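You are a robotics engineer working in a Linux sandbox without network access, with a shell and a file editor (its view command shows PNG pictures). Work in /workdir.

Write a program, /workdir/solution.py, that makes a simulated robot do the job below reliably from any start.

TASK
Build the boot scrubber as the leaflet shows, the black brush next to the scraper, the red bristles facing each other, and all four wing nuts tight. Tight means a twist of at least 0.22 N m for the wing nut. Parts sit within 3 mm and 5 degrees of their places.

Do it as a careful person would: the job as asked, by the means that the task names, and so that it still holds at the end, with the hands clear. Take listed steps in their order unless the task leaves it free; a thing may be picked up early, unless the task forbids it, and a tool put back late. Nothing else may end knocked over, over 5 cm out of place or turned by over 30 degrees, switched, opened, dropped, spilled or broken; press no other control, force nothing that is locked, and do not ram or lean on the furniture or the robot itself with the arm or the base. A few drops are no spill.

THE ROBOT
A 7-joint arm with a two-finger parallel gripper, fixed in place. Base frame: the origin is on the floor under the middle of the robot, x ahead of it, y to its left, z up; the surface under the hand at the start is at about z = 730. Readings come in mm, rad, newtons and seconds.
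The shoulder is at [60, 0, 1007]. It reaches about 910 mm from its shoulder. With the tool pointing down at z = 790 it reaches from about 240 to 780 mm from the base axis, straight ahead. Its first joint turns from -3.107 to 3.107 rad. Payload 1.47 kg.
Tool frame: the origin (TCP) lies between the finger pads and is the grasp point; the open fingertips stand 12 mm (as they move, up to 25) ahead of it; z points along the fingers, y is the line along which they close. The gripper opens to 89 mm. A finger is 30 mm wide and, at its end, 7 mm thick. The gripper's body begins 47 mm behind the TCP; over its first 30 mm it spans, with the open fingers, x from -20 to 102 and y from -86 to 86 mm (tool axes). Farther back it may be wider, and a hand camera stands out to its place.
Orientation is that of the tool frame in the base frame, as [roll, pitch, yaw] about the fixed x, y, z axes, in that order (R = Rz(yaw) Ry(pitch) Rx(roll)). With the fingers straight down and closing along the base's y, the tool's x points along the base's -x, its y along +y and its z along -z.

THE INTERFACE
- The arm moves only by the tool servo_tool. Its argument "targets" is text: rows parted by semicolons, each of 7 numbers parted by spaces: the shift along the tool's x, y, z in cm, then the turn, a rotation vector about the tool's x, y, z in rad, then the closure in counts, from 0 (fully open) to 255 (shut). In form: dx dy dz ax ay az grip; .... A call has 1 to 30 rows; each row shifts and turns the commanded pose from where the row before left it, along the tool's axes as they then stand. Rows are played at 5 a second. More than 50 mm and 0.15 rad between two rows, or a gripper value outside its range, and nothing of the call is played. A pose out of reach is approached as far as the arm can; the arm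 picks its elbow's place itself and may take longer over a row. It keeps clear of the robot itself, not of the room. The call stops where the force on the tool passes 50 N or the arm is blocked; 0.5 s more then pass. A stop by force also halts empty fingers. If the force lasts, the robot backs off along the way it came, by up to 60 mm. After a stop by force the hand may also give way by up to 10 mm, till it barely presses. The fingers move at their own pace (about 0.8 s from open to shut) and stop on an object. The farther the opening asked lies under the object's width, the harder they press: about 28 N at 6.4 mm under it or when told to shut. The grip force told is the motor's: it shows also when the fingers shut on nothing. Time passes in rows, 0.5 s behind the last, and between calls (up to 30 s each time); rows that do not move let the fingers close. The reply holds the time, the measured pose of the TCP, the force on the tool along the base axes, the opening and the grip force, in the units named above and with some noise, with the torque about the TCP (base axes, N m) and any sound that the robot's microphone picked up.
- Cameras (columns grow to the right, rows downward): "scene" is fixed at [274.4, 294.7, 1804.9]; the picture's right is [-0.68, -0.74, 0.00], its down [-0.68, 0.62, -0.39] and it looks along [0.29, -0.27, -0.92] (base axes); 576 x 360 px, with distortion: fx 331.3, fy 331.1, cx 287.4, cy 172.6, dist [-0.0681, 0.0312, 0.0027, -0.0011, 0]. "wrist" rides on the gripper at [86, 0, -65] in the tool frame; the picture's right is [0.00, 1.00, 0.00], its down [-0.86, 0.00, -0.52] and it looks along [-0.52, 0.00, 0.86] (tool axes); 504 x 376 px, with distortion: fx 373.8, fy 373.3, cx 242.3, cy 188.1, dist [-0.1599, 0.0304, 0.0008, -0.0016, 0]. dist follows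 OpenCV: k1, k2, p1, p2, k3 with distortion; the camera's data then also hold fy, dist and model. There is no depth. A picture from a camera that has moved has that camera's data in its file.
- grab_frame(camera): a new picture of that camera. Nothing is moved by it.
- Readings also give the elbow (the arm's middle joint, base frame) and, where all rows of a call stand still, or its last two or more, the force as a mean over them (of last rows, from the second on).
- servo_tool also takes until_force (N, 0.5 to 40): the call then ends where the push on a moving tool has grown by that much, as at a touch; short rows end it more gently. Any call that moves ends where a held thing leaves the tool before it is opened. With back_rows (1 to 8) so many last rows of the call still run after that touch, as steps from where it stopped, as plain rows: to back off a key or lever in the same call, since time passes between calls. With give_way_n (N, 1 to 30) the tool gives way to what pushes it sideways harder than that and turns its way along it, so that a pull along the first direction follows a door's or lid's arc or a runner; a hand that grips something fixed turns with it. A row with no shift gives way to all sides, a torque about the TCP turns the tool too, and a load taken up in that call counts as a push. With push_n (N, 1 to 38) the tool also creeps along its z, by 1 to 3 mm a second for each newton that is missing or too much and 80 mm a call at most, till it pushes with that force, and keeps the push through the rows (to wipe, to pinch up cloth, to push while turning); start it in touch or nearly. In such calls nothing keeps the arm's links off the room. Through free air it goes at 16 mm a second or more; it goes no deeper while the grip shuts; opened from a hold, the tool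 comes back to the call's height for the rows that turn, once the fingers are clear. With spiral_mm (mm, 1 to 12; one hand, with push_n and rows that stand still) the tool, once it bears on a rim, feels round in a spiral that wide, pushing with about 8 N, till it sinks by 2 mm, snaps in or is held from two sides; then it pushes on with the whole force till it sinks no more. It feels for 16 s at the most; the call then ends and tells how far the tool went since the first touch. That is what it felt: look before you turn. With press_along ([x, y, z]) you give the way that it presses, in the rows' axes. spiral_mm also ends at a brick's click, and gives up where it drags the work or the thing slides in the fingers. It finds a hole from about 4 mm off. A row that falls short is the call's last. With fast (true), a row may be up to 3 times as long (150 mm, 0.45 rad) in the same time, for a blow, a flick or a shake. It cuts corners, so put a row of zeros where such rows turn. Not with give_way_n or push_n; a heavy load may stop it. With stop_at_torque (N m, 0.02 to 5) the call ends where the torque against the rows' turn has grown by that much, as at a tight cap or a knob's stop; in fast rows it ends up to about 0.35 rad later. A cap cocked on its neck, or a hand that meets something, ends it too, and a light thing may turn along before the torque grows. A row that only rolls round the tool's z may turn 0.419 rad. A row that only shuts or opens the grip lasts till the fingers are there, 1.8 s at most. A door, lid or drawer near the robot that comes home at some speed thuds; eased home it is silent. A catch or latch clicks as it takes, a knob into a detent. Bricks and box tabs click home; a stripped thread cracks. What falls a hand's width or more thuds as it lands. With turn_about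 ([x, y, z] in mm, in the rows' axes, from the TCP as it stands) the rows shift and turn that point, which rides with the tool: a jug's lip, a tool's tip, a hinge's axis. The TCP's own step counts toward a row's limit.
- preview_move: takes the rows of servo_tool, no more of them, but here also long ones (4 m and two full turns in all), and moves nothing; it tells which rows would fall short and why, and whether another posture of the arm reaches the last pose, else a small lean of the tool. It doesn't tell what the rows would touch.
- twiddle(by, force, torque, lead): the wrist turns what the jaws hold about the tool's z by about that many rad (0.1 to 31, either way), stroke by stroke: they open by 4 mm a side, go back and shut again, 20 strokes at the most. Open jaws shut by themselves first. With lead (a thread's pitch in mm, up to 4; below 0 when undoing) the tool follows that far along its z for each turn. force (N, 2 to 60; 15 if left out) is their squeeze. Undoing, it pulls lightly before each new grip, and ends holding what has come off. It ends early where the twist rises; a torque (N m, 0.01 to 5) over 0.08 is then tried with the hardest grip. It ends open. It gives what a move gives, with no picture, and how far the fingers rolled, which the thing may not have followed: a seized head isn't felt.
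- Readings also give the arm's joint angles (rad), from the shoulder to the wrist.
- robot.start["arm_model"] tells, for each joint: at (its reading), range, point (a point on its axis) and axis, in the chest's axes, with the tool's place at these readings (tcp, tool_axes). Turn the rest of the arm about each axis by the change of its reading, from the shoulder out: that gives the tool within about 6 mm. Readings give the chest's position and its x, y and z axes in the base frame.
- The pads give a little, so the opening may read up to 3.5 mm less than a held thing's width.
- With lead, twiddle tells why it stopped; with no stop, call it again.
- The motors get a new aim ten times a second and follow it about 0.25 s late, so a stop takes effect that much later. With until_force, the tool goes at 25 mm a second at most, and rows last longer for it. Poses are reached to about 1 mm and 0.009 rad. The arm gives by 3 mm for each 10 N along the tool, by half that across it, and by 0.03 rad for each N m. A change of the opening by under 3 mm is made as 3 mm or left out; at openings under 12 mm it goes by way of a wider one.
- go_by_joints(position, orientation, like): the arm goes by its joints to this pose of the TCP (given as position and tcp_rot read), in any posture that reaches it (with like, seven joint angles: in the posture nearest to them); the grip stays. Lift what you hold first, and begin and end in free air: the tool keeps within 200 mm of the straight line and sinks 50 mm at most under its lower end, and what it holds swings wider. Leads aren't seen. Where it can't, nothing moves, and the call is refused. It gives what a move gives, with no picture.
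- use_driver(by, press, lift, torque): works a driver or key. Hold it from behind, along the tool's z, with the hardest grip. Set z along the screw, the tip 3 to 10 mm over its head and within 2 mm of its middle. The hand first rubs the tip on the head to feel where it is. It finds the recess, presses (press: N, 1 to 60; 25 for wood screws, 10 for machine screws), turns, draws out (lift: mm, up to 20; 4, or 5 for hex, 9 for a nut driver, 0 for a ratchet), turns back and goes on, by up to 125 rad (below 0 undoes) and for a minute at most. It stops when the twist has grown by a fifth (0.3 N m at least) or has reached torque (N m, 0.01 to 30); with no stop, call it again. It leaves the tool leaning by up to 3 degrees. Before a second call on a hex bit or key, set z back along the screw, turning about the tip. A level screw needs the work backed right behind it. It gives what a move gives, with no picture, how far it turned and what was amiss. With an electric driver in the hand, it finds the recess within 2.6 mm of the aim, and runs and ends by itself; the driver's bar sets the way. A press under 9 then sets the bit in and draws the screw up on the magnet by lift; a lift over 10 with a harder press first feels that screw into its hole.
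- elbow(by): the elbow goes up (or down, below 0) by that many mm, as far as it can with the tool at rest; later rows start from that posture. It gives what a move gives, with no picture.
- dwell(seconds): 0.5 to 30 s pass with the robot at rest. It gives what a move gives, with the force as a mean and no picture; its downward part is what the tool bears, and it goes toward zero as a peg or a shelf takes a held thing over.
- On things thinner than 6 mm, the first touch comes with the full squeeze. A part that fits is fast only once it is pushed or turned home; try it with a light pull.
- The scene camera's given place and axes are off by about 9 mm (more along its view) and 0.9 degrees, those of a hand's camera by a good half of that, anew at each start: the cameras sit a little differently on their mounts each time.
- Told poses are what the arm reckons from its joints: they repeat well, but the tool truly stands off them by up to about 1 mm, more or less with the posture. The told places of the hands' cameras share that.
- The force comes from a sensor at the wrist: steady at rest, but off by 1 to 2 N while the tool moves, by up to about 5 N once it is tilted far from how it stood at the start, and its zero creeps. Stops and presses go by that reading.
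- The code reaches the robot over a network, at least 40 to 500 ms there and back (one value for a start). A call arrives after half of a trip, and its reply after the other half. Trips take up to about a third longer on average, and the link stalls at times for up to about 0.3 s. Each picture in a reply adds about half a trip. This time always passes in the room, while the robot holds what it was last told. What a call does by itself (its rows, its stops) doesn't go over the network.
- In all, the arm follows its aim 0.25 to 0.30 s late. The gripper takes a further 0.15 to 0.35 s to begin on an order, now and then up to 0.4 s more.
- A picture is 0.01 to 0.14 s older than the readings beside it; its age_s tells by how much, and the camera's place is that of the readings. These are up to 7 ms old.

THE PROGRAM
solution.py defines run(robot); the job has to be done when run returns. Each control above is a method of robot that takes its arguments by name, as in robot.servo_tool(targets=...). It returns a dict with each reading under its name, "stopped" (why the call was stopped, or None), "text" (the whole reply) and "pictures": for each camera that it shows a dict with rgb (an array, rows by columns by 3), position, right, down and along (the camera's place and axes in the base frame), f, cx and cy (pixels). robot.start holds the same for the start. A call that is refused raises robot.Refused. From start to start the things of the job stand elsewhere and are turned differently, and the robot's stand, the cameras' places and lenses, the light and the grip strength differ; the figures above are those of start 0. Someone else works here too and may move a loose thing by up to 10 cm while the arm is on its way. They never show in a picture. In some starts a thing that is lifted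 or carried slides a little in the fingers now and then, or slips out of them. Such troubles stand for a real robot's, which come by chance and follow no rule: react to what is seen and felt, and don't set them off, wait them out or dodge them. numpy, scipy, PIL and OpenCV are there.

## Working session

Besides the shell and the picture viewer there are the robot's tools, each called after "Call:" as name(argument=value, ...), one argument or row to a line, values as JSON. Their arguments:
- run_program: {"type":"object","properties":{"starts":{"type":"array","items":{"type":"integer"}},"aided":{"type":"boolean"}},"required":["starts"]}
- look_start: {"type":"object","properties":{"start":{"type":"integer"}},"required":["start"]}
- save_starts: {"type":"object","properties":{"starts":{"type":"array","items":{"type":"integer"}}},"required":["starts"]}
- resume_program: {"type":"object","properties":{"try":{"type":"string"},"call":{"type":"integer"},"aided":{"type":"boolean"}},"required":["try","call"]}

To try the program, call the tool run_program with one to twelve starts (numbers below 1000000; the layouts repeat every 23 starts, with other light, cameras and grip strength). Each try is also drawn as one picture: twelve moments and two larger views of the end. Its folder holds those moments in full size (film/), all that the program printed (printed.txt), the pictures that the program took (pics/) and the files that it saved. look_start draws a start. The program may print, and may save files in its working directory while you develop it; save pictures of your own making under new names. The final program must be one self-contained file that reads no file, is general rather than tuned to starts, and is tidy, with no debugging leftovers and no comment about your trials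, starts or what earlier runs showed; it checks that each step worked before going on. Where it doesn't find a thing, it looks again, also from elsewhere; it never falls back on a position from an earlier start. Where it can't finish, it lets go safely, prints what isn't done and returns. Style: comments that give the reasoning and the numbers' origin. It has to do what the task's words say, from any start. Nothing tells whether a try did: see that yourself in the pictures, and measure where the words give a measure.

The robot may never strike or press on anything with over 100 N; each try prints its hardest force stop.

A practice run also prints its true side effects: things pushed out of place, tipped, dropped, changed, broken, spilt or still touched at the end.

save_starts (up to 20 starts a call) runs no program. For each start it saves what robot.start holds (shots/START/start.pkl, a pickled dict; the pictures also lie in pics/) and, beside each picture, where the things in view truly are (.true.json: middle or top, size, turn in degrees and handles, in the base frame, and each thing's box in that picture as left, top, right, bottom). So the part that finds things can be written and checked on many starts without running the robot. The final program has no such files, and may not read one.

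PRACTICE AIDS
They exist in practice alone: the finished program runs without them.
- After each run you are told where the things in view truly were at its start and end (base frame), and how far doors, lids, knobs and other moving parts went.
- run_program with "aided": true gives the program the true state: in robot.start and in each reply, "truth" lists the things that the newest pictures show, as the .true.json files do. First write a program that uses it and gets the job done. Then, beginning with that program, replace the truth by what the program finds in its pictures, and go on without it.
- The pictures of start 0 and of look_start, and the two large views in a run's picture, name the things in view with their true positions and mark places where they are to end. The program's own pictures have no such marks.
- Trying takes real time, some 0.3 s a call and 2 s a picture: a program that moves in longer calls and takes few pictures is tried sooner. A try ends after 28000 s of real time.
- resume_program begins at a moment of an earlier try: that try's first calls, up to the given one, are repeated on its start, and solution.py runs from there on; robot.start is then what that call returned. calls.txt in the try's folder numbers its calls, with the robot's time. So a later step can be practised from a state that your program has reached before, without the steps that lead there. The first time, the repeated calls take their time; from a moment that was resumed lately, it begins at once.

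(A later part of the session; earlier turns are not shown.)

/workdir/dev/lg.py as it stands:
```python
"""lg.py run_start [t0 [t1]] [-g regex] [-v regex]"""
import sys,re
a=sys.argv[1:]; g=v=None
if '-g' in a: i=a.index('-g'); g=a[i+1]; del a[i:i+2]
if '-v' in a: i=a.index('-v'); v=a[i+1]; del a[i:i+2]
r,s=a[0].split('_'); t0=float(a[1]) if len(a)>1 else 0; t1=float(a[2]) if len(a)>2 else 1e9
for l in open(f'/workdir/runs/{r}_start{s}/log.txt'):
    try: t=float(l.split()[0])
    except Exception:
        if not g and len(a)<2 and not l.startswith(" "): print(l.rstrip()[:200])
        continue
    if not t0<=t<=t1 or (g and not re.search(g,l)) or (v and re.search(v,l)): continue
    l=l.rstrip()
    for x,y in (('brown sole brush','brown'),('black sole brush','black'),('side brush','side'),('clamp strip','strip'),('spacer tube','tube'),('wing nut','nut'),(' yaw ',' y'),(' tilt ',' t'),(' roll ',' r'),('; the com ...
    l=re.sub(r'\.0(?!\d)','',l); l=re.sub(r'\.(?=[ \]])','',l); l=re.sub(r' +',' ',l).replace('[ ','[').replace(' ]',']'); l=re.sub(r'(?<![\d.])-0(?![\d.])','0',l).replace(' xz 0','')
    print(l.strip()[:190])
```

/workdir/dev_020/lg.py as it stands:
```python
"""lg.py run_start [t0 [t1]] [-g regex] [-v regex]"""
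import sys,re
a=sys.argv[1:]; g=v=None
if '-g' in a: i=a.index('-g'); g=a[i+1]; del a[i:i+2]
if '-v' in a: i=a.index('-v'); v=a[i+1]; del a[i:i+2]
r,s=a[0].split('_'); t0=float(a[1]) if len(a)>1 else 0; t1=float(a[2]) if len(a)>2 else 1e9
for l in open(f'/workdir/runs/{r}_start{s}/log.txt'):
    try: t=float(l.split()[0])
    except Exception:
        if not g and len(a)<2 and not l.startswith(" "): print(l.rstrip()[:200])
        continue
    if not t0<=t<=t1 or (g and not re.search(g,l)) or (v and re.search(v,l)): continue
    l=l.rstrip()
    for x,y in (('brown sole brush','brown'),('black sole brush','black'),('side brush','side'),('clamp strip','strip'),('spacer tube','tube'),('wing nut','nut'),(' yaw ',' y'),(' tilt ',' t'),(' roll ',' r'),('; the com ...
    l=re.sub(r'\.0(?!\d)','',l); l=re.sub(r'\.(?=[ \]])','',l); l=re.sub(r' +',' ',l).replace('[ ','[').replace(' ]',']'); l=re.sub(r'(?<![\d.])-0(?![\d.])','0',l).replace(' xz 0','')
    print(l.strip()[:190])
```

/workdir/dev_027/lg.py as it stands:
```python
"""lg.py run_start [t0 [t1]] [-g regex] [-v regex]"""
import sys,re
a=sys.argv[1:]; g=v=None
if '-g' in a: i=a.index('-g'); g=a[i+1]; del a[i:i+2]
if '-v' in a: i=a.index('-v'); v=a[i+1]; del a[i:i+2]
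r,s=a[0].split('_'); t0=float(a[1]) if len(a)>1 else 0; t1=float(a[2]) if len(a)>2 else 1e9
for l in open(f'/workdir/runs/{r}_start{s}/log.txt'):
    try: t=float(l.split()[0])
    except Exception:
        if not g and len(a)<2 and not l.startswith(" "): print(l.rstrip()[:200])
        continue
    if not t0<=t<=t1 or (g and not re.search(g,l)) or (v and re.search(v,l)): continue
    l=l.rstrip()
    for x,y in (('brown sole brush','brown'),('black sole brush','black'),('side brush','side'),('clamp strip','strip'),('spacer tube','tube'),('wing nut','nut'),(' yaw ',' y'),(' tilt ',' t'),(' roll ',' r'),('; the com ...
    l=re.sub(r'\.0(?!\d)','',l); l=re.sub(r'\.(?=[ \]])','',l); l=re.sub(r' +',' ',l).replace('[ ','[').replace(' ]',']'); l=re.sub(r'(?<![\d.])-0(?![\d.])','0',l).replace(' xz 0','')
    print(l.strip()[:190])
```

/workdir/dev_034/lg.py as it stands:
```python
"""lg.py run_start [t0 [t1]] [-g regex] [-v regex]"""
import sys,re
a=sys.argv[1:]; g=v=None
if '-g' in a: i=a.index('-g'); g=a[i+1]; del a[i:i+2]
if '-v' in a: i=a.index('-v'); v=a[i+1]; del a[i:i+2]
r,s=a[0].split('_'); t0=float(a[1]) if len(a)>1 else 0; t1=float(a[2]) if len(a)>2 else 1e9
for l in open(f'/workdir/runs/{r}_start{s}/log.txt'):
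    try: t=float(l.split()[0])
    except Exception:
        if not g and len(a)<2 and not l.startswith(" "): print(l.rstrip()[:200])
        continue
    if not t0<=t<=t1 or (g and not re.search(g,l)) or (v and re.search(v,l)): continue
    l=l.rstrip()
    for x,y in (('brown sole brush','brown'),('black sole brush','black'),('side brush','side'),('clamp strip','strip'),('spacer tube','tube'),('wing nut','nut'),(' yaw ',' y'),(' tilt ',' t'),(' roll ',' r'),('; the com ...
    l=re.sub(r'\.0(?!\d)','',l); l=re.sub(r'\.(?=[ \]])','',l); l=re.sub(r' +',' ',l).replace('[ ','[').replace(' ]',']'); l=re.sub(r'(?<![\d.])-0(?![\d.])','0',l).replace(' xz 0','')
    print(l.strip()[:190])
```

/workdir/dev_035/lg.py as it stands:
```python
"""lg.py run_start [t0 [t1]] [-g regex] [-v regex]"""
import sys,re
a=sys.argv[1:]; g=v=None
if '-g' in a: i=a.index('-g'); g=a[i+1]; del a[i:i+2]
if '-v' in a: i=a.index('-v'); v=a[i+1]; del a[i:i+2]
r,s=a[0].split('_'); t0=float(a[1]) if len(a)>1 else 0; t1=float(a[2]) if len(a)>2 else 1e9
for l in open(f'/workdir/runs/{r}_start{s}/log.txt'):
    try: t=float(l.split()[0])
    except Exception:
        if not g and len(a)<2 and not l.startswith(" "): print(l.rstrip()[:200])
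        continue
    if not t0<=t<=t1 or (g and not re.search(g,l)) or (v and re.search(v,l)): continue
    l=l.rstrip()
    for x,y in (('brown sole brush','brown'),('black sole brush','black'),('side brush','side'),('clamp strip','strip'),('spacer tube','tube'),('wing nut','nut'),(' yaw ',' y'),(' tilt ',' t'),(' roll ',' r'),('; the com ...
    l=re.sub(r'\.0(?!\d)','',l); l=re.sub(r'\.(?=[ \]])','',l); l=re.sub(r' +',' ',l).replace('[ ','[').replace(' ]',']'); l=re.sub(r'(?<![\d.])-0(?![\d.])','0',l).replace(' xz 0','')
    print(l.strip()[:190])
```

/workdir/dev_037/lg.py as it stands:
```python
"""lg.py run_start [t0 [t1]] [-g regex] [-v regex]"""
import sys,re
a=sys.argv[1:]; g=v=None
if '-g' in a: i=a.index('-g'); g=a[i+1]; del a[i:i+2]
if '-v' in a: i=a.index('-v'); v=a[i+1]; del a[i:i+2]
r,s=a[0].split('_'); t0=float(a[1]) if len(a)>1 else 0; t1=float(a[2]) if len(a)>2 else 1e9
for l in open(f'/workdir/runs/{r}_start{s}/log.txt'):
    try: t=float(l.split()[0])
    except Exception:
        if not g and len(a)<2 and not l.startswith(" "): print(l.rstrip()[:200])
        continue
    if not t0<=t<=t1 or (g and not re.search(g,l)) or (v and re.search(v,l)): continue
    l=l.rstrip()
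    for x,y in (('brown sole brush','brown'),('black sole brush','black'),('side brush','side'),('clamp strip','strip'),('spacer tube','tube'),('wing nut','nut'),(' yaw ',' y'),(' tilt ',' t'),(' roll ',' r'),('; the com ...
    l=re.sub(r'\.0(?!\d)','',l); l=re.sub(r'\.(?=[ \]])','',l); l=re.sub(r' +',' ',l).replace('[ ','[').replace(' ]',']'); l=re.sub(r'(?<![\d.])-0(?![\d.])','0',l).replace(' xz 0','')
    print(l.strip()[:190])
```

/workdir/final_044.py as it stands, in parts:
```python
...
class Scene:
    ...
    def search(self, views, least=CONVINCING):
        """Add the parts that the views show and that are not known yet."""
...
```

Call:
run_program(
  starts=[3001,3002,3003,3004,3005,3006,3007,3008,3009,3010,3011,3012],
)

```text
start 3001: the program ran to its end; ended at 1349 s after 605 calls; force stops 0; side effects: none; picture: runs/044_start3001/film.png
truly, at the start (base frame, mm): black sole brush middle [778.0, -309.0, 760.0], turned -90.0 degrees; brown sole brush middle [706.0, -309.0, 760.0], turned -90.0 degrees; brown sole brush middle [634.0, -309.0, 760.0], turned -90.0 degrees; mud scraper middle [573.0, -309.0, 766.0], turned -90.0 degrees; side brush middle [698.0, 338.0, 758.0], turned -90.0 degrees; clamp strip middle [698.0, 163.0, 751.0], turned -90.0 degrees; side brush middle [698.0, 246.0, 758.0], turned -90.0 degrees; clamp strip middle [698.0, -181.0, 751.0], turned -90.0 degrees; spacer tube middle [484.0, 408.0, 739.0], turned -177.0 degrees; spacer tube middle [533.0, 290.0, 759.0], turned -90.0 degrees; spacer tube middle [521.0, 25.0, 759.0], turned 79.0 degrees; spacer tube middle [432.0, 275.0, 748.0], turned -19.0 degrees; wing nut middle [497.0, -135.0, 749.0], turned -39.0 degrees; wing nut middle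 [434.0, -172.0, 738.0], turned 76.0 degrees; wing nut middle [454.0, -266.0, 738.0], turned -95.0 degrees; wing nut middle [431.0, -367.0, 738.0], turned 129.0 degrees
truly, at the end (base frame, mm): black sole brush middle [623.0, -8.0, 767.0], turned 90.0 degrees; brown sole brush middle [685.0, -8.0, 767.0], turned -90.0 degrees; brown sole brush middle [747.0, -9.0, 767.0], turned 90.0 degrees; mud scraper middle [575.0, -8.0, 773.0], turned -90.0 degrees; side brush middle [685.0, -87.0, 801.0], turned 90.0 degrees; clamp strip middle [686.0, 83.0, 819.0], turned -90.0 degrees; side brush middle [685.0, 70.0, 801.0], turned -90.0 degrees; clamp strip middle [685.0, -101.0, 819.0], turned -90.0 degrees; spacer tube middle [752.0, -101.0, 766.0], turned 62.0 degrees; spacer tube middle [617.0, -101.0, 766.0], turned 64.0 degrees; spacer tube middle [617.0, 83.0, 766.0], turned -46.0 degrees; wing nut middle [617.0, 83.0, 831.0], turned 151.0 degrees; wing nut middle [617.0, -101.0, 831.0], turned 124.0 degrees; wing nut middle [753.0, 83.0, 831.0], turned -40.0 degrees; wing nut middle [753.0, -101.0, 831.0], turned 122.0 degrees; scrubber base middle [673.0, -9.0, 788.0], turned -90.0 degrees
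The boot scrubber is built, and its four wing nuts are tight.

start 3002: the program ran to its end; ended at 1222 s after 594 calls; force stops 0; side effects: none; picture: runs/044_start3002/film.png
truly, at the start (base frame, mm): black sole brush middle [812.0, -343.0, 760.0], turned -89.0 degrees; brown sole brush middle [706.0, -359.0, 760.0], turned -90.0 degrees; brown sole brush middle [634.0, -359.0, 760.0], turned -90.0 degrees; mud scraper middle [573.0, -359.0, 766.0], turned -90.0 degrees; side brush middle [707.0, 313.0, 758.0], turned -97.0 degrees; clamp strip middle [698.0, 113.0, 751.0], turned -90.0 degrees; side brush middle [698.0, 196.0, 758.0], turned -90.0 degrees; clamp strip middle [698.0, -231.0, 751.0], turned -90.0 degrees; spacer tube middle [565.0, 287.0, 759.0], turned 103.0 degrees; spacer tube middle [557.0, 355.0, 739.0], turned 10.0 degrees; spacer tube middle [530.0, 54.0, 759.0], turned -34.0 degrees; spacer tube middle [512.0, -8.0, 759.0], turned -122.0 degrees; wing nut middle [507.0, -137.0, 749.0], turned 141.0 degrees; wing nut middle [444.0, -218.0, 738.0], turned 61.0 degrees; wing nut middle [518.0, -350.0, 751.0], turned -90.0 degrees; wing nut middle [482.0, -396.0, 739.0], turned -173.0 degrees
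truly, at the end (base frame, mm): black sole brush middle [624.0, -58.0, 767.0], turned -90.0 degrees; brown sole brush middle [748.0, -59.0, 767.0], turned -90.0 degrees; brown sole brush middle [686.0, -59.0, 767.0], turned -90.0 degrees; mud scraper middle [575.0, -59.0, 773.0], turned -90.0 degrees; side brush middle [686.0, -137.0, 801.0], turned 90.0 degrees; clamp strip middle [686.0, 33.0, 819.0], turned -90.0 degrees; side brush middle [686.0, 19.0, 801.0], turned -90.0 degrees; clamp strip middle [686.0, -151.0, 819.0], turned -90.0 degrees; spacer tube middle [753.0, -151.0, 766.0], turned 3.0 degrees; spacer tube middle [617.0, 33.0, 766.0], turned -59.0 degrees; spacer tube middle [617.0, -151.0, 766.0], turned -152.0 degrees; wing nut middle [753.0, 33.0, 831.0], turned 140.0 degrees; wing nut middle [617.0, 33.0, 831.0], turned -41.0 degrees; wing nut middle [617.0, -151.0, 831.0], turned -59.0 degrees; wing nut middle [753.0, -151.0, 831.0], turned -72.0 degrees; scrubber base middle [673.0, -59.0, 788.0], turned -90.0 degrees
The boot scrubber is built, and its four wing nuts are tight.

start 3003: the program ran to its end; ended at 1373 s after 618 calls; force stops 0; side effects: none; picture: runs/044_start3003/film.png
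truly, at the start (base frame, mm): black sole brush middle [764.0, -349.0, 760.0], turned -85.0 degrees; brown sole brush middle [706.0, -359.0, 760.0], turned -90.0 degrees; brown sole brush middle [634.0, -359.0, 760.0], turned -90.0 degrees; mud scraper middle [573.0, -359.0, 766.0], turned -90.0 degrees; side brush middle [698.0, 288.0, 758.0], turned -90.0 degrees; clamp strip middle [698.0, 113.0, 751.0], turned -90.0 degrees; side brush middle [698.0, 196.0, 758.0], turned -90.0 degrees; clamp strip middle [698.0, -231.0, 751.0], turned -90.0 degrees; spacer tube middle [517.0, 359.0, 739.0], turned -168.0 degrees; spacer tube middle [576.0, 310.0, 759.0], turned -68.0 degrees; spacer tube middle [455.0, 55.0, 739.0], turned -101.0 degrees; spacer tube middle [465.0, -17.0, 748.0], turned 173.0 degrees; wing nut middle [508.0, -248.0, 749.0], turned -136.0 degrees; wing nut middle [418.0, -262.0, 738.0], turned 54.0 degrees; wing nut middle [444.0, -355.0, 738.0], turned 53.0 degrees; wing nut middle [530.0, -386.0, 749.0], turned 81.0 degrees
truly, at the end (base frame, mm): black sole brush middle [623.0, -58.0, 767.0], turned 90.0 degrees; brown sole brush middle [747.0, -59.0, 767.0], turned -90.0 degrees; brown sole brush middle [685.0, -58.0, 767.0], turned 90.0 degrees; mud scraper middle [574.0, -58.0, 773.0], turned -90.0 degrees; side brush middle [685.0, -137.0, 801.0], turned 90.0 degrees; clamp strip middle [685.0, 34.0, 819.0], turned -90.0 degrees; side brush middle [686.0, 19.0, 801.0], turned -90.0 degrees; clamp strip middle [685.0, -151.0, 819.0], turned -90.0 degrees; spacer tube middle [753.0, -151.0, 766.0], turned -60.0 degrees; spacer tube middle [753.0, 33.0, 766.0], turned -83.0 degrees; spacer tube middle [616.0, -151.0, 766.0], turned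 -59.0 degrees; spacer tube middle [617.0, 34.0, 766.0], turned 170.0 degrees; wing nut middle [617.0, 33.0, 831.0], turned 136.0 degrees; wing nut middle [617.0, -151.0, 831.0], turned -55.0 degrees; wing nut middle [753.0, 33.0, 831.0], turned 139.0 degrees; wing nut middle [753.0, -151.0, 831.0], turned 126.0 degrees
The boot scrubber is built, and its four wing nuts are tight.

start 3004: the program ran to its end; ended at 1187 s after 586 calls; force stops 0; side effects: none; picture: runs/044_start3004/film.png
truly, at the start (base frame, mm): black sole brush middle [778.0, -259.0, 760.0], turned -90.0 degrees; brown sole brush middle [706.0, -259.0, 760.0], turned -90.0 degrees; brown sole brush middle [634.0, -259.0, 760.0], turned -90.0 degrees; mud scraper middle [573.0, -259.0, 766.0], turned -90.0 degrees; side brush middle [698.0, 388.0, 758.0], turned -90.0 degrees; clamp strip middle [698.0, 213.0, 751.0], turned -90.0 degrees; side brush middle [698.0, 296.0, 758.0], turned -90.0 degrees; clamp strip middle [698.0, -131.0, 751.0], turned -90.0 degrees; spacer tube middle [464.0, 427.0, 739.0], turned -100.0 degrees; spacer tube middle [562.0, 390.0, 759.0], turned 39.0 degrees; spacer tube middle [504.0, 169.0, 759.0], turned 147.0 degrees; spacer tube middle [441.0, 78.0, 748.0], turned 17.0 degrees; wing nut middle [419.0, -98.0, 738.0], turned 40.0 degrees; wing nut middle [511.0, -118.0, 749.0], turned 50.0 degrees; wing nut middle [507.0, -253.0, 749.0], turned -178.0 degrees; wing nut middle [423.0, -286.0, 738.0], turned -8.0 degrees
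truly, at the end (base frame, mm): black sole brush middle [624.0, 41.0, 767.0], turned -90.0 degrees; brown sole brush middle [748.0, 41.0, 767.0], turned 90.0 degrees; brown sole brush middle [686.0, 41.0, 767.0], turned 90.0 degrees; mud scraper middle [575.0, 41.0, 773.0], turned -90.0 degrees; side brush middle [686.0, -37.0, 801.0], turned 90.0 degrees; clamp strip middle [686.0, 134.0, 819.0], turned -90.0 degrees; side brush middle [686.0, 120.0, 801.0], turned -90.0 degrees; clamp strip middle [686.0, -50.0, 819.0], turned -90.0 degrees; spacer tube middle [753.0, 133.0, 766.0], turned -67.0 degrees; spacer tube middle [753.0, -50.0, 766.0], turned -8.0 degrees; spacer tube middle [617.0, -50.0, 766.0], turned 128.0 degrees; spacer tube middle [618.0, 133.0, 766.0], turned 15.0 degrees; wing nut middle [617.0, -51.0, 831.0], turned 141.0 degrees; wing nut middle [617.0, 133.0, 831.0], turned 153.0 degrees; wing nut middle [753.0, 133.0, 831.0], turned 150.0 degrees; wing nut middle [753.0, -51.0, 831.0], turned -43.0 degrees
The boot scrubber is built, and its four wing nuts are tight.

start 3005: the program ran to its end; ended at 1249 s after 620 calls; force stops 0; side effects: none; picture: runs/044_start3005/film.png
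truly, at the start (base frame, mm): black sole brush middle [801.0, -343.0, 760.0], turned -2.0 degrees; brown sole brush middle [706.0, -359.0, 760.0], turned -90.0 degrees; brown sole brush middle [634.0, -359.0, 760.0], turned -90.0 degrees; mud scraper middle [573.0, -359.0, 766.0], turned -90.0 degrees; side brush middle [719.0, 299.0, 758.0], turned 68.0 degrees; clamp strip middle [698.0, 113.0, 751.0], turned -90.0 degrees; side brush middle [698.0, 195.0, 758.0], turned -90.0 degrees; clamp strip middle [698.0, -231.0, 751.0], turned -90.0 degrees; spacer tube middle [516.0, 329.0, 759.0], turned -76.0 degrees; spacer tube middle [577.0, 312.0, 759.0], turned 102.0 degrees; spacer tube middle [504.0, 93.0, 759.0], turned 147.0 degrees; spacer tube middle [509.0, 40.0, 759.0], turned -96.0 degrees; wing nut middle [469.0, -196.0, 738.0], turned -58.0 degrees; wing nut middle [430.0, -268.0, 738.0], turned 26.0 degrees; wing nut middle [504.0, -283.0, 749.0], turned 71.0 degrees; wing nut middle [482.0, -404.0, 739.0], turned -5.0 degrees
truly, at the end (base frame, mm): black sole brush middle [624.0, -59.0, 767.0], turned -90.0 degrees; brown sole brush middle [748.0, -58.0, 767.0], turned -90.0 degrees; brown sole brush middle [686.0, -58.0, 767.0], turned -90.0 degrees; mud scraper middle [576.0, -58.0, 773.0], turned -90.0 degrees; side brush middle [686.0, -137.0, 801.0], turned 90.0 degrees; clamp strip middle [686.0, 33.0, 819.0], turned -90.0 degrees; side brush middle [686.0, 19.0, 801.0], turned -90.0 degrees; clamp strip middle [686.0, -151.0, 819.0], turned -90.0 degrees; spacer tube middle [618.0, -150.0, 766.0], turned -131.0 degrees; spacer tube middle [753.0, -151.0, 766.0], turned 51.0 degrees; wing nut middle [617.0, 33.0, 831.0], turned 141.0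 degrees; wing nut middle [617.0, -151.0, 831.0], turned 125.0 degrees; wing nut middle [753.0, -151.0, 831.0], turned 94.0 degrees; wing nut middle [753.0, 33.0, 831.0], turned 138.0 degrees; scrubber base middle [673.0, -59.0, 788.0], turned -90.0 degrees; boot scrubber job board middle [653.0, -59.0, 742.0], turned -90.0 degrees
The boot scrubber is built, and its four wing nuts are tight.

start 3006: the program ran to its end; ended at 1221 s after 583 calls; force stops 0; side effects: none; picture: runs/044_start3006/film.png
truly, at the start (base frame, mm): black sole brush middle [784.0, -338.0, 760.0], turned 118.0 degrees; brown sole brush middle [706.0, -359.0, 760.0], turned -90.0 degrees; brown sole brush middle [634.0, -359.0, 760.0], turned -90.0 degrees; mud scraper middle [573.0, -359.0, 766.0], turned -90.0 degrees; side brush middle [698.0, 288.0, 758.0], turned -90.0 degrees; clamp strip middle [698.0, 113.0, 751.0], turned -90.0 degrees; side brush middle [698.0, 196.0, 758.0], turned -90.0 degrees; clamp strip middle [698.0, -231.0, 751.0], turned -90.0 degrees; spacer tube middle [535.0, 321.0, 759.0], turned 88.0 degrees; spacer tube middle [483.0, 275.0, 748.0], turned -65.0 degrees; spacer tube middle [580.0, 189.0, 759.0], turned -143.0 degrees; spacer tube middle [451.0, 83.0, 748.0], turned 100.0 degrees; wing nut middle [487.0, -158.0, 739.0], turned 39.0 degrees; wing nut middle [420.0, -251.0, 738.0], turned 116.0 degrees; wing nut middle [425.0, -347.0, 738.0], turned 31.0 degrees; wing nut middle [424.0, -419.0, 738.0], turned -30.0 degrees
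truly, at the end (base frame, mm): black sole brush middle [623.0, -59.0, 767.0], turned 90.0 degrees; brown sole brush middle [747.0, -59.0, 767.0], turned -90.0 degrees; brown sole brush middle [685.0, -59.0, 767.0], turned 90.0 degrees; mud scraper middle [575.0, -59.0, 773.0], turned -90.0 degrees; side brush middle [686.0, -137.0, 801.0], turned 90.0 degrees; clamp strip middle [685.0, 34.0, 819.0], turned -90.0 degrees; side brush middle [685.0, 19.0, 801.0], turned -90.0 degrees; clamp strip middle [686.0, -150.0, 819.0], turned -90.0 degrees; spacer tube middle [753.0, -150.0, 766.0], turned 52.0 degrees; spacer tube middle [753.0, 33.0, 766.0], turned -93.0 degrees; spacer tube middle [616.0, -150.0, 766.0], turned -172.0 degrees; spacer tube middle [617.0, 34.0, 766.0], turned 90.0 degrees; wing nut middle [617.0, 33.0, 831.0], turned 137.0 degrees; wing nut middle [617.0, -151.0, 831.0], turned 122.0 degrees; wing nut middle [753.0, 33.0, 831.0], turned -42.0 degrees; wing nut middle [753.0, -151.0, 831.0], turned 126.0 degrees
The boot scrubber is built, and its four wing nuts are tight.

start 3007: the program ran to its end; ended at 1352 s after 624 calls; force stops 0; side effects: none; picture: runs/044_start3007/film.png
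truly, at the start (base frame, mm): black sole brush middle [786.0, -341.0, 760.0], turned -60.0 degrees; brown sole brush middle [706.0, -359.0, 760.0], turned -90.0 degrees; brown sole brush middle [634.0, -359.0, 760.0], turned -90.0 degrees; mud scraper middle [573.0, -359.0, 766.0], turned -90.0 degrees; side brush middle [656.0, 293.0, 758.0], turned -84.0 degrees; clamp strip middle [698.0, 113.0, 751.0], turned -90.0 degrees; side brush middle [698.0, 196.0, 758.0], turned -90.0 degrees; clamp strip middle [698.0, -231.0, 751.0], turned -90.0 degrees; spacer tube middle [515.0, 250.0, 759.0], turned 128.0 degrees; spacer tube middle [466.0, 313.0, 739.0], turned -81.0 degrees; spacer tube middle [503.0, 81.0, 759.0], turned 118.0 degrees; spacer tube middle [530.0, 5.0, 759.0], turned 123.0 degrees; wing nut middle [551.0, -256.0, 749.0], turned 109.0 degrees; wing nut middle [477.0, -291.0, 738.0], turned -159.0 degrees; wing nut middle [426.0, -319.0, 738.0], turned 116.0 degrees; wing nut middle [485.0, -383.0, 739.0], turned 165.0 degrees
truly, at the end (base frame, mm): black sole brush middle [623.0, -59.0, 767.0], turned -90.0 degrees; brown sole brush middle [747.0, -59.0, 767.0], turned -90.0 degrees; brown sole brush middle [685.0, -58.0, 767.0], turned -90.0 degrees; mud scraper middle [575.0, -59.0, 773.0], turned -90.0 degrees; side brush middle [685.0, 19.0, 801.0], turned -90.0 degrees; clamp strip middle [685.0, 34.0, 819.0], turned 90.0 degrees; side brush middle [685.0, -137.0, 801.0], turned 90.0 degrees; clamp strip middle [686.0, -151.0, 819.0], turned -90.0 degrees; spacer tube middle [753.0, 33.0, 766.0], turned 100.0 degrees; spacer tube middle [752.0, -151.0, 766.0], turned -3.0 degrees; spacer tube middle [617.0, 33.0, 766.0], turned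 110.0 degrees; spacer tube middle [617.0, -151.0, 766.0], turned 147.0 degrees; wing nut middle [753.0, 33.0, 831.0], turned -41.0 degrees; wing nut middle [617.0, 33.0, 831.0], turned -43.0 degrees; wing nut middle [617.0, -151.0, 831.0], turned 126.0 degrees; wing nut middle [753.0, -151.0, 831.0], turned -60.0 degrees
The boot scrubber is built, and its four wing nuts are tight.

start 3008: the program ran to its end; ended at 1205 s after 559 calls; force stops 0; side effects: none; picture: runs/044_start3008/film.png
truly, at the start (base frame, mm): black sole brush middle [778.0, -359.0, 760.0], turned -90.0 degrees; brown sole brush middle [706.0, -359.0, 760.0], turned -90.0 degrees; brown sole brush middle [626.0, -328.0, 760.0], turned 98.0 degrees; mud scraper middle [573.0, -359.0, 766.0], turned -90.0 degrees; side brush middle [708.0, 307.0, 758.0], turned 108.0 degrees; clamp strip middle [698.0, 113.0, 751.0], turned -90.0 degrees; side brush middle [698.0, 196.0, 758.0], turned -90.0 degrees; clamp strip middle [698.0, -231.0, 751.0], turned -90.0 degrees; spacer tube middle [559.0, 327.0, 759.0], turned 125.0 degrees; spacer tube middle [565.0, 252.0, 759.0], turned 57.0 degrees; spacer tube middle [424.0, 38.0, 748.0], turned 65.0 degrees; spacer tube middle [467.0, 169.0, 748.0], turned 106.0 degrees; wing nut middle [415.0, -177.0, 738.0], turned 49.0 degrees; wing nut middle [450.0, -307.0, 738.0], turned 72.0 degrees; wing nut middle [518.0, -350.0, 751.0], turned -90.0 degrees; wing nut middle [424.0, -378.0, 738.0], turned -43.0 degrees
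truly, at the end (base frame, mm): black sole brush middle [623.0, -58.0, 767.0], turned 90.0 degrees; brown sole brush middle [747.0, -58.0, 767.0], turned -90.0 degrees; brown sole brush middle [685.0, -59.0, 767.0], turned -90.0 degrees; mud scraper middle [575.0, -58.0, 773.0], turned -90.0 degrees; side brush middle [686.0, -137.0, 801.0], turned 90.0 degrees; clamp strip middle [685.0, 34.0, 819.0], turned -90.0 degrees; side brush middle [685.0, 20.0, 801.0], turned -90.0 degrees; clamp strip middle [685.0, -150.0, 819.0], turned -90.0 degrees; spacer tube middle [753.0, -150.0, 766.0], turned 77.0 degrees; spacer tube middle [617.0, -150.0, 766.0], turned 6.0 degrees; spacer tube middle [616.0, 34.0, 766.0], turned 77.0 degrees; spacer tube middle [753.0, 34.0, 766.0], turned 73.0 degrees; wing nut middle [617.0, 34.0, 831.0], turned -41.0 degrees; wing nut middle [753.0, 34.0, 831.0], turned -38.0 degrees; wing nut middle [617.0, -150.0, 831.0], turned -59.0 degrees; wing nut middle [753.0, -150.0, 831.0], turned 125.0 degrees
The boot scrubber is built, and its four wing nuts are tight.

start 3009: the program ran to its end; ended at 1487 s after 690 calls; force stops 0; side effects: none; picture: runs/044_start3009/film.png
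truly, at the start (base frame, mm): black sole brush middle [778.0, -359.0, 760.0], turned -90.0 degrees; brown sole brush middle [706.0, -359.0, 760.0], turned -90.0 degrees; brown sole brush middle [634.0, -359.0, 760.0], turned -90.0 degrees; mud scraper middle [573.0, -359.0, 766.0], turned -90.0 degrees; side brush middle [698.0, 287.0, 758.0], turned -90.0 degrees; clamp strip middle [698.0, 113.0, 751.0], turned -90.0 degrees; side brush middle [698.0, 195.0, 758.0], turned -90.0 degrees; clamp strip middle [698.0, -231.0, 751.0], turned -90.0 degrees; spacer tube middle [553.0, 241.0, 759.0], turned 63.0 degrees; spacer tube middle [466.0, 319.0, 739.0], turned -73.0 degrees; spacer tube middle [466.0, 158.0, 739.0], turned -81.0 degrees; spacer tube middle [471.0, -5.0, 748.0], turned 159.0 degrees; wing nut middle [495.0, -133.0, 749.0], turned 4.0 degrees; wing nut middle [556.0, -263.0, 749.0], turned -13.0 degrees; wing nut middle [424.0, -314.0, 738.0], turned -92.0 degrees; wing nut middle [451.0, -405.0, 738.0], turned -122.0 degrees
truly, at the end (base frame, mm): black sole brush middle [623.0, -59.0, 767.0], turned -90.0 degrees; brown sole brush middle [747.0, -59.0, 767.0], turned -90.0 degrees; brown sole brush middle [685.0, -59.0, 767.0], turned -90.0 degrees; mud scraper middle [575.0, -59.0, 773.0], turned 90.0 degrees; side brush middle [686.0, -138.0, 801.0], turned 90.0 degrees; clamp strip middle [686.0, 33.0, 819.0], turned 90.0 degrees; side brush middle [686.0, 19.0, 801.0], turned -90.0 degrees; clamp strip middle [686.0, -152.0, 819.0], turned -90.0 degrees; spacer tube middle [753.0, 33.0, 766.0], turned 24.0 degrees; spacer tube middle [753.0, -151.0, 766.0], turned -92.0 degrees; spacer tube middle [617.0, -151.0, 766.0], turned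 -104.0 degrees; spacer tube middle [617.0, 33.0, 766.0], turned 166.0 degrees; wing nut middle [617.0, -151.0, 831.0], turned -57.0 degrees; wing nut middle [753.0, 33.0, 831.0], turned 136.0 degrees; wing nut middle [617.0, 33.0, 831.0], turned 137.0 degrees; wing nut middle [753.0, -151.0, 831.0], turned -55.0 degrees
The boot scrubber is built, and its four wing nuts are tight.

start 3010: the program ran to its end; ended at 1296 s after 594 calls; force stops 0; side effects: none; picture: runs/044_start3010/film.png
truly, at the start (base frame, mm): black sole brush middle [778.0, -309.0, 760.0], turned -90.0 degrees; brown sole brush middle [706.0, -309.0, 760.0], turned -90.0 degrees; brown sole brush middle [634.0, -309.0, 760.0], turned -90.0 degrees; mud scraper middle [573.0, -309.0, 766.0], turned -90.0 degrees; side brush middle [698.0, 338.0, 758.0], turned -90.0 degrees; clamp strip middle [698.0, 163.0, 751.0], turned -90.0 degrees; side brush middle [698.0, 246.0, 758.0], turned -90.0 degrees; clamp strip middle [698.0, -181.0, 751.0], turned -90.0 degrees; spacer tube middle [548.0, 407.0, 739.0], turned 1.0 degrees; spacer tube middle [533.0, 290.0, 759.0], turned -90.0 degrees; spacer tube middle [568.0, 249.0, 759.0], turned 27.0 degrees; spacer tube middle [519.0, 119.0, 759.0], turned 37.0 degrees; wing nut middle [547.0, -184.0, 749.0], turned 18.0 degrees; wing nut middle [518.0, -232.0, 751.0], turned -90.0 degrees; wing nut middle [436.0, -255.0, 738.0], turned -137.0 degrees; wing nut middle [506.0, -366.0, 749.0], turned -21.0 degrees
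truly, at the end (base frame, mm): black sole brush middle [624.0, -8.0, 767.0], turned -90.0 degrees; brown sole brush middle [748.0, -8.0, 767.0], turned -90.0 degrees; brown sole brush middle [686.0, -8.0, 767.0], turned -90.0 degrees; mud scraper middle [576.0, -8.0, 773.0], turned -90.0 degrees; side brush middle [686.0, -87.0, 801.0], turned 90.0 degrees; clamp strip middle [686.0, 84.0, 819.0], turned -90.0 degrees; side brush middle [686.0, 70.0, 801.0], turned -90.0 degrees; clamp strip middle [686.0, -101.0, 819.0], turned -90.0 degrees; spacer tube middle [753.0, -100.0, 766.0], turned -81.0 degrees; spacer tube middle [618.0, -100.0, 766.0], turned -132.0 degrees; wing nut middle [753.0, 83.0, 831.0], turned 141.0 degrees; wing nut middle [617.0, -100.0, 831.0], turned -60.0 degrees; wing nut middle [617.0, 84.0, 831.0], turned 151.0 degrees; wing nut middle [753.0, -101.0, 831.0], turned 123.0 degrees; scrubber base middle [673.0, -9.0, 788.0], turned -90.0 degrees; boot scrubber job board middle [653.0, -9.0, 742.0], turned -90.0 degrees
The boot scrubber is built, and its four wing nuts are tight.

start 3011: the program ran to its end; ended at 1390 s after 584 calls; force stops 0; side effects: none; picture: runs/044_start3011/film.png
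truly, at the start (base frame, mm): black sole brush middle [778.0, -309.0, 760.0], turned -90.0 degrees; brown sole brush middle [706.0, -309.0, 760.0], turned -90.0 degrees; brown sole brush middle [634.0, -309.0, 760.0], turned -90.0 degrees; mud scraper middle [573.0, -309.0, 766.0], turned -90.0 degrees; side brush middle [698.0, 338.0, 758.0], turned -90.0 degrees; clamp strip middle [698.0, 163.0, 751.0], turned -90.0 degrees; side brush middle [698.0, 246.0, 758.0], turned -90.0 degrees; clamp strip middle [698.0, -181.0, 751.0], turned -90.0 degrees; spacer tube middle [556.0, 294.0, 759.0], turned -168.0 degrees; spacer tube middle [569.0, 350.0, 759.0], turned -106.0 degrees; spacer tube middle [457.0, 129.0, 748.0], turned -93.0 degrees; spacer tube middle [476.0, 198.0, 748.0], turned 38.0 degrees; wing nut middle [433.0, -87.0, 738.0], turned 57.0 degrees; wing nut middle [527.0, -183.0, 749.0], turned 99.0 degrees; wing nut middle [437.0, -266.0, 738.0], turned 76.0 degrees; wing nut middle [424.0, -361.0, 738.0], turned -176.0 degrees
truly, at the end (base frame, mm): black sole brush middle [623.0, -8.0, 767.0], turned 90.0 degrees; brown sole brush middle [685.0, -8.0, 767.0], turned -90.0 degrees; brown sole brush middle [747.0, -8.0, 767.0], turned -90.0 degrees; mud scraper middle [575.0, -9.0, 773.0], turned -90.0 degrees; side brush middle [685.0, -87.0, 801.0], turned 90.0 degrees; clamp strip middle [685.0, 83.0, 819.0], turned -90.0 degrees; side brush middle [685.0, 70.0, 801.0], turned -90.0 degrees; clamp strip middle [685.0, -100.0, 819.0], turned -90.0 degrees; spacer tube middle [617.0, -101.0, 766.0], turned 147.0 degrees; spacer tube middle [753.0, -101.0, 766.0], turned -140.0 degrees; spacer tube middle [617.0, 83.0, 766.0], turned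 -112.0 degrees; spacer tube middle [753.0, 83.0, 766.0], turned 10.0 degrees; wing nut middle [617.0, -101.0, 831.0], turned 126.0 degrees; wing nut middle [753.0, -101.0, 831.0], turned 120.0 degrees; wing nut middle [617.0, 83.0, 831.0], turned 154.0 degrees; wing nut middle [753.0, 83.0, 831.0], turned 138.0 degrees
The boot scrubber is built, and its four wing nuts are tight.

start 3012: the program ran to its end; ended at 1363 s after 637 calls; force stops 0; side effects: none; picture: runs/044_start3012/film.png
truly, at the start (base frame, mm): black sole brush middle [787.0, -329.0, 760.0], turned 93.0 degrees; brown sole brush middle [706.0, -359.0, 760.0], turned -90.0 degrees; brown sole brush middle [634.0, -359.0, 760.0], turned -90.0 degrees; mud scraper middle [573.0, -359.0, 766.0], turned -90.0 degrees; side brush middle [698.0, 288.0, 758.0], turned -90.0 degrees; clamp strip middle [698.0, 113.0, 751.0], turned -90.0 degrees; side brush middle [698.0, 196.0, 758.0], turned -90.0 degrees; clamp strip middle [698.0, -231.0, 751.0], turned -90.0 degrees; spacer tube middle [569.0, 361.0, 739.0], turned 4.0 degrees; spacer tube middle [504.0, 284.0, 759.0], turned 14.0 degrees; spacer tube middle [504.0, 6.0, 759.0], turned -14.0 degrees; spacer tube middle [473.0, 135.0, 748.0], turned -163.0 degrees; wing nut middle [421.0, -175.0, 738.0], turned 134.0 degrees; wing nut middle [465.0, -246.0, 738.0], turned -9.0 degrees; wing nut middle [456.0, -310.0, 738.0], turned -12.0 degrees; wing nut middle [477.0, -395.0, 738.0], turned -96.0 degrees
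truly, at the end (base frame, mm): black sole brush middle [624.0, -58.0, 767.0], turned -90.0 degrees; brown sole brush middle [748.0, -58.0, 767.0], turned -90.0 degrees; brown sole brush middle [686.0, -58.0, 767.0], turned -90.0 degrees; mud scraper middle [575.0, -58.0, 773.0], turned -90.0 degrees; side brush middle [686.0, -137.0, 801.0], turned 90.0 degrees; clamp strip middle [685.0, 33.0, 819.0], turned -90.0 degrees; side brush middle [686.0, 19.0, 801.0], turned -90.0 degrees; clamp strip middle [685.0, -151.0, 819.0], turned -90.0 degrees; spacer tube middle [753.0, -151.0, 766.0], turned -177.0 degrees; spacer tube middle [753.0, 33.0, 766.0], turned -30.0 degrees; spacer tube middle [617.0, -151.0, 766.0], turned -37.0 degrees; spacer tube middle [618.0, 33.0, 766.0], turned -166.0 degrees; wing nut middle [617.0, -151.0, 831.0], turned -54.0 degrees; wing nut middle [753.0, 33.0, 831.0], turned -41.0 degrees; wing nut middle [753.0, -151.0, 831.0], turned 166.0 degrees; wing nut middle [617.0, 33.0, 831.0], turned 141.0 degrees
The boot scrubber is built, and its four wing nuts are tight.
```

```bash
cd /workdir/runs; ls 044_start3012; ls 044_start3012/pics | wc -l; sed -n '1,6p' 044_start3012/calls.txt | cut -c1-260; tail -30 044_start3012/calls.txt | cut -c1-260; for r in 044_start*; do echo $r; grep -i -E "left the tool|thud|crack|block|refus" $r/calls.txt | cut -c1-60,150-330 | head -12; done
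```

```text
calls.txt
film
film.png
pics
printed.txt
solution.py
188
1 3.6 s go_by_joints
2 5.3 s go_by_joints
3 5.5 s grab_frame
4 8.7 s go_by_joints
5 9.1 s grab_frame
6 14.2 s go_by_joints
607 1317.0 s servo_tool
608 1318.5 s servo_tool
609 1320.2 s go_by_joints
610 1320.3 s grab_frame
611 1322.6 s go_by_joints
612 1324.1 s servo_tool
613 1325.8 s servo_tool
614 1328.0 s servo_tool
615 1329.3 s servo_tool
616 1331.1 s servo_tool
617 1332.5 s servo_tool
618 1334.3 s go_by_joints
619 1334.6 s grab_frame
620 1336.9 s go_by_joints
621 1338.8 s servo_tool
622 1340.5 s servo_tool
623 1342.7 s servo_tool
624 1344.0 s servo_tool
625 1346.0 s servo_tool
626 1347.6 s servo_tool
627 1349.5 s go_by_joints
628 1349.7 s grab_frame
629 1351.9 s go_by_joints
630 1353.5 s servo_tool
631 1355.4 s servo_tool
632 1357.8 s servo_tool
633 1359.1 s servo_tool
634 1360.6 s servo_tool
635 1361.7 s servo_tool
636 1363.0 s servo_tool
044_start3001
044_start3002
044_start3003
044_start3004
044_start3005
044_start3006
044_start3007
044_start3008
044_start3009
044_start3010
044_start3011
044_start3012
```

View /workdir/runs/044_start3012/film.png

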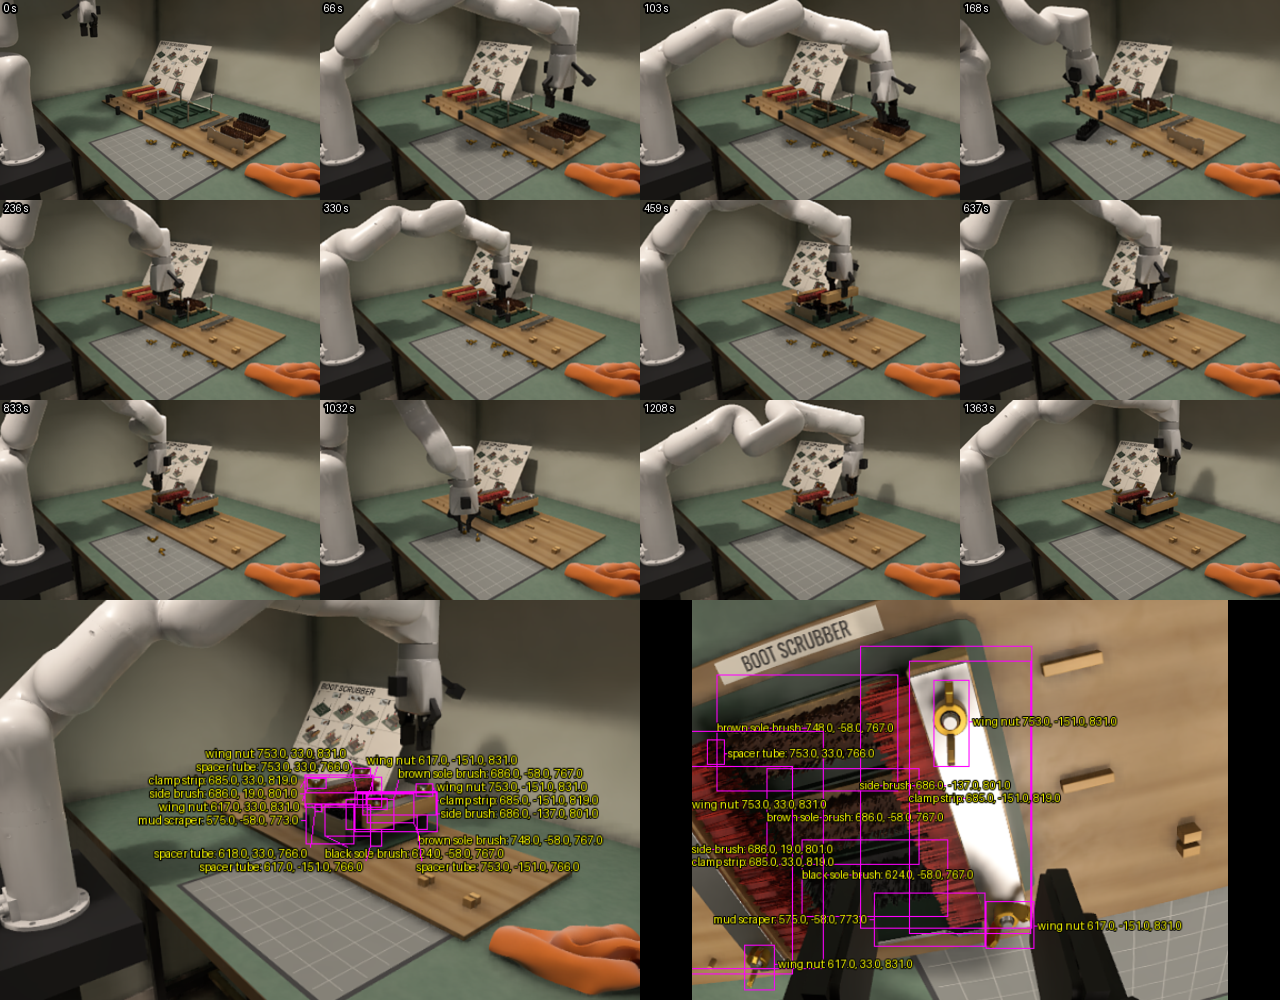

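```bash
cd /workdir; cat > solution.py <<'E'
import numpy as np
def run(robot):
    def show(tag, r): print(tag, r["position"], "q7 %.3f" % r["joint angles"][6], "force", r["wrist_force"], "torque", r["wrist_torque"], "w", r["grip_width"])
    show("at the end of the last twist", robot.start)
    row = lambda a, g: f"0 0 0 0 0 {a} {g}; 0 0 0 0 0 0 {g}; 0 0 0 0 0 0 {g}"
    for a in (-0.04, -0.04, 0.04, 0.04, 0.04, 0.04, 0.04):
        show("roll %+.2f" % a, robot.servo_tool(targets=row(a, 255)))
    show("open", robot.servo_tool(targets=row(0, 120)))
    show("idle", robot.dwell(seconds=1))
E
```

```text
(no output)
```

Call:
resume_program(
  try="044_start3012",
  call=633,
)

```text
start 3012: the program ran to its end; ended at 1356 s after 9 calls; force stops 0; side effects: none; picture: runs/045_start3012/film.png
truly, at the start (base frame, mm): black sole brush middle [787.0, -329.0, 760.0], turned 93.0 degrees; brown sole brush middle [706.0, -359.0, 760.0], turned -90.0 degrees; brown sole brush middle [634.0, -359.0, 760.0], turned -90.0 degrees; mud scraper middle [573.0, -359.0, 766.0], turned -90.0 degrees; side brush middle [698.0, 288.0, 758.0], turned -90.0 degrees; clamp strip middle [698.0, 113.0, 751.0], turned -90.0 degrees; side brush middle [698.0, 196.0, 758.0], turned -90.0 degrees; clamp strip middle [698.0, -231.0, 751.0], turned -90.0 degrees; spacer tube middle [569.0, 361.0, 739.0], turned 4.0 degrees; spacer tube middle [504.0, 284.0, 759.0], turned 14.0 degrees; spacer tube middle [504.0, 6.0, 759.0], turned -14.0 degrees; spacer tube middle [473.0, 135.0, 748.0], turned -163.0 degrees; wing nut middle [421.0, -175.0, 738.0], turned 134.0 degrees; wing nut middle [465.0, -246.0, 738.0], turned -9.0 degrees; wing nut middle [456.0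, -310.0, 738.0], turned -12.0 degrees; wing nut middle [477.0, -395.0, 738.0], turned -96.0 degrees
truly, at the end (base frame, mm): black sole brush middle [624.0, -58.0, 767.0], turned -90.0 degrees; brown sole brush middle [748.0, -58.0, 767.0], turned -90.0 degrees; brown sole brush middle [686.0, -58.0, 767.0], turned -90.0 degrees; mud scraper middle [575.0, -58.0, 773.0], turned -90.0 degrees; side brush middle [686.0, -137.0, 801.0], turned 90.0 degrees; clamp strip middle [685.0, 33.0, 819.0], turned -90.0 degrees; side brush middle [686.0, 19.0, 801.0], turned -90.0 degrees; clamp strip middle [686.0, -151.0, 819.0], turned -90.0 degrees; spacer tube middle [753.0, -151.0, 766.0], turned -177.0 degrees; spacer tube middle [753.0, 33.0, 766.0], turned -30.0 degrees; spacer tube middle [618.0, -151.0, 766.0], turned -37.0 degrees; spacer tube middle [618.0, 33.0, 766.0], turned -166.0 degrees; wing nut middle [617.0, -151.0, 831.0], turned -54.0 degrees; wing nut middle [449.0, -100.0, 740.0], turned 7.0 degrees; wing nut middle [380.0, -208.0, 737.0], turned -179.0 degrees; wing nut middle [617.0, 33.0, 831.0], turned 141.0 degrees
at the end of the last twist [752.4, -148.9, 860.2] q7 0.058 force [0.1, 0.9, -0.7] torque [-0.14, -0.02, -0.02] w 0.0
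roll -0.04 [751.9, -149.7, 859.9] q7 0.017 force [0.0, 0.7, -0.5] torque [-0.11, -0.03, -0.02] w 0.0
roll -0.04 [751.9, -149.6, 859.9] q7 -0.016 force [0.0, 0.9, -0.5] torque [-0.13, -0.04, -0.02] w 0.0
roll +0.04 [751.9, -149.6, 859.9] q7 0.014 force [0.1, 1.0, -0.8] torque [-0.14, -0.02, -0.02] w 0.0
roll +0.04 [751.9, -149.6, 859.9] q7 0.056 force [0.1, 0.9, -0.5] torque [-0.12, -0.02, -0.02] w 0.0
roll +0.04 [751.9, -149.6, 859.9] q7 0.089 force [-0.2, 0.7, -0.5] torque [-0.09, -0.06, -0.01] w 0.0
roll +0.04 [751.9, -149.7, 859.8] q7 0.133 force [0.5, 1.2, -0.5] torque [-0.17, 0.03, -0.03] w 0.0
roll +0.04 [751.9, -149.6, 859.8] q7 0.171 force [0.2, 0.9, -0.3] torque [-0.12, 0.0, -0.02] w 0.0
open [751.9, -149.6, 859.8] q7 0.171 force [0.2, 0.8, -0.4] torque [-0.11, 0.0, -0.02] w 46.4
idle [751.9, -149.7, 859.8] q7 0.171 force [0.2, 0.7, -0.3] torque [-0.09, 0.0, -0.02] w 46.4
```

```bash
cd /workdir; cp final_044.py solution.py; cd dev; python3 lg.py 035_299 -g 'nut|twist|pinch|tight' | sed -n '1,14p;$p' | cut -c1-200; cat > e4.py <<'E'
import re,glob,numpy as np,collections
rows=[]
for f in sorted(glob.glob('/workdir/runs/03[045]_start*/log.txt')):
    put={}; fin={}
    for l in open(f):
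        m=re.search(r'\| true \[\s*([-\d.]+),?\s+([-\d.]+),?\s+([-\d.]+)\s*\] yaw ([-\d.]+)',l)
        if not m or 'wing nut' not in l: continue
        x,y,z,yaw=map(float,m.groups()); key=(round(x/20),round(y/20))
        near=lambda D:next((k for k in D if np.hypot(k[0]-x,k[1]-y)<25),(x,y))
        if 'in hand' in l and z>845: put[near(put)]=yaw
        if 'nut seen' in l and z<833: fin[near(fin)]=yaw
    for k,v in fin.items():
        p=next((put[q] for q in put if np.hypot(q[0]-k[0],q[1]-k[1])<25),None)
        if p is not None: rows.append((f.split('/')[-2],k[0],k[1],p%180,v%180,(v-p)%180))
A=np.array([r[1:] for r in rows]); print(len(A))
print('put-on angle pct',np.percentile(A[:,2],(0,5,25,50,75,95,100)))
print('end angle pct',np.percentile(A[:,3],(0,5,25,50,75,95,100)))
print('end - put-on pct',np.percentile(A[:,4],(0,5,25,50,75,95,100)))
m=np.median(A[:,4])
for r in rows:
    if abs((r[5]-m+90)%180-90)>15 or abs(r[4]-137)>25: print(r)
E
python3 e4.py
```

```text
27.9 found nut [433.3 -208.8 739] y16 t89 xz -5 0.9 | [432 -208 738] y16 t90
27.9 found nut [468.2 -381.2 741] y98 t77 xz -1 0.9 | [467 -380 738] y-81 t90
27.9 found nut [485.3 -239.8 739.7] y169 t85 xz -20 0.9 | [483 -239 739] y168 t86
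27.9 found nut [450.4 -324.5 739.1] y27 t89 xz -4 0.87 | [449 -323 738] y27 t90
492.8 fetch nut [433.3 -208.8 739] y16 t89 xz -5 call 261
496.7 seen 48 nut [433.7 -208.8 738.8] y15 t90 xz -4 [0.9 0.9] | [432 -208 738] y16 t90
501 seen 49 nut [433.7 -208.9 738.6] y-164 t90 [0.94 0.97] | [432 -208 738] y16 t90
515.8 in hand 50 [-0.1 -0.2 -0.2] [134 0.96] w 38.9 nut [539.6 -169.6 954.1] y-64 t16 | [538 -169 953] y115 t16
525.2 fetch nut [539.8 -168.9 752.3] y-64 t0 call 278
530.6 seen 51 nut [536.1 -170.1 752.3] y115 t0 [0.94 0.94] | [534 -169 751] y115 t0
535.1 seen 52 nut [536.4 -170.2 752.3] y-65 t0 [0.93 0.91] | [534 -169 751] y115 t0
543.1 in hand 53 [0.3 0 -0.1] [34 1] w 3.5 nut [619.4 -100.7 872.4] y-15 t0 | [618 -100 871] y165 t0
650.2 pinch 0 0.34 -0.05 w 3.5 25.6
651.5 twist 0.45 0.13 w 3.5 25.6 f [0.3 -0.2 0.6]
1267.5 tight z 0
144
put-on angle pct [  0.   0.   0.  15. 165. 165. 165.]
end angle pct [ 13.   125.   129.75 142.   145.   160.   179.  ]
end - put-on pct [ 94. 140. 143. 144. 146. 148. 178.]
('030_start186', 753.0, 133.0, 15.0, 109.0, 94.0)
('030_start186', 617.0, 133.0, 15.0, 13.0, 178.0)
('030_start191', 753.0, 133.0, 60.0, 24.0, 144.0)
('030_start192', 617.0, 233.0, 30.0, 179.0, 149.0)
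('034_start241', 617.0, 83.0, 15.0, 163.0, 148.0)
('034_start250', 753.0, -101.0, 75.0, 41.0, 146.0)
('034_start251', 617.0, 83.0, 15.0, 163.0, 148.0)
('035_start299', 753.0, -100.0, 60.0, 24.0, 144.0)
('035_start305', 753.0, -151.0, 30.0, 174.0, 144.0)
('035_start307', 617.0, 233.0, 30.0, 176.0, 146.0)
('035_start308', 753.0, -101.0, 75.0, 40.0, 145.0)
```

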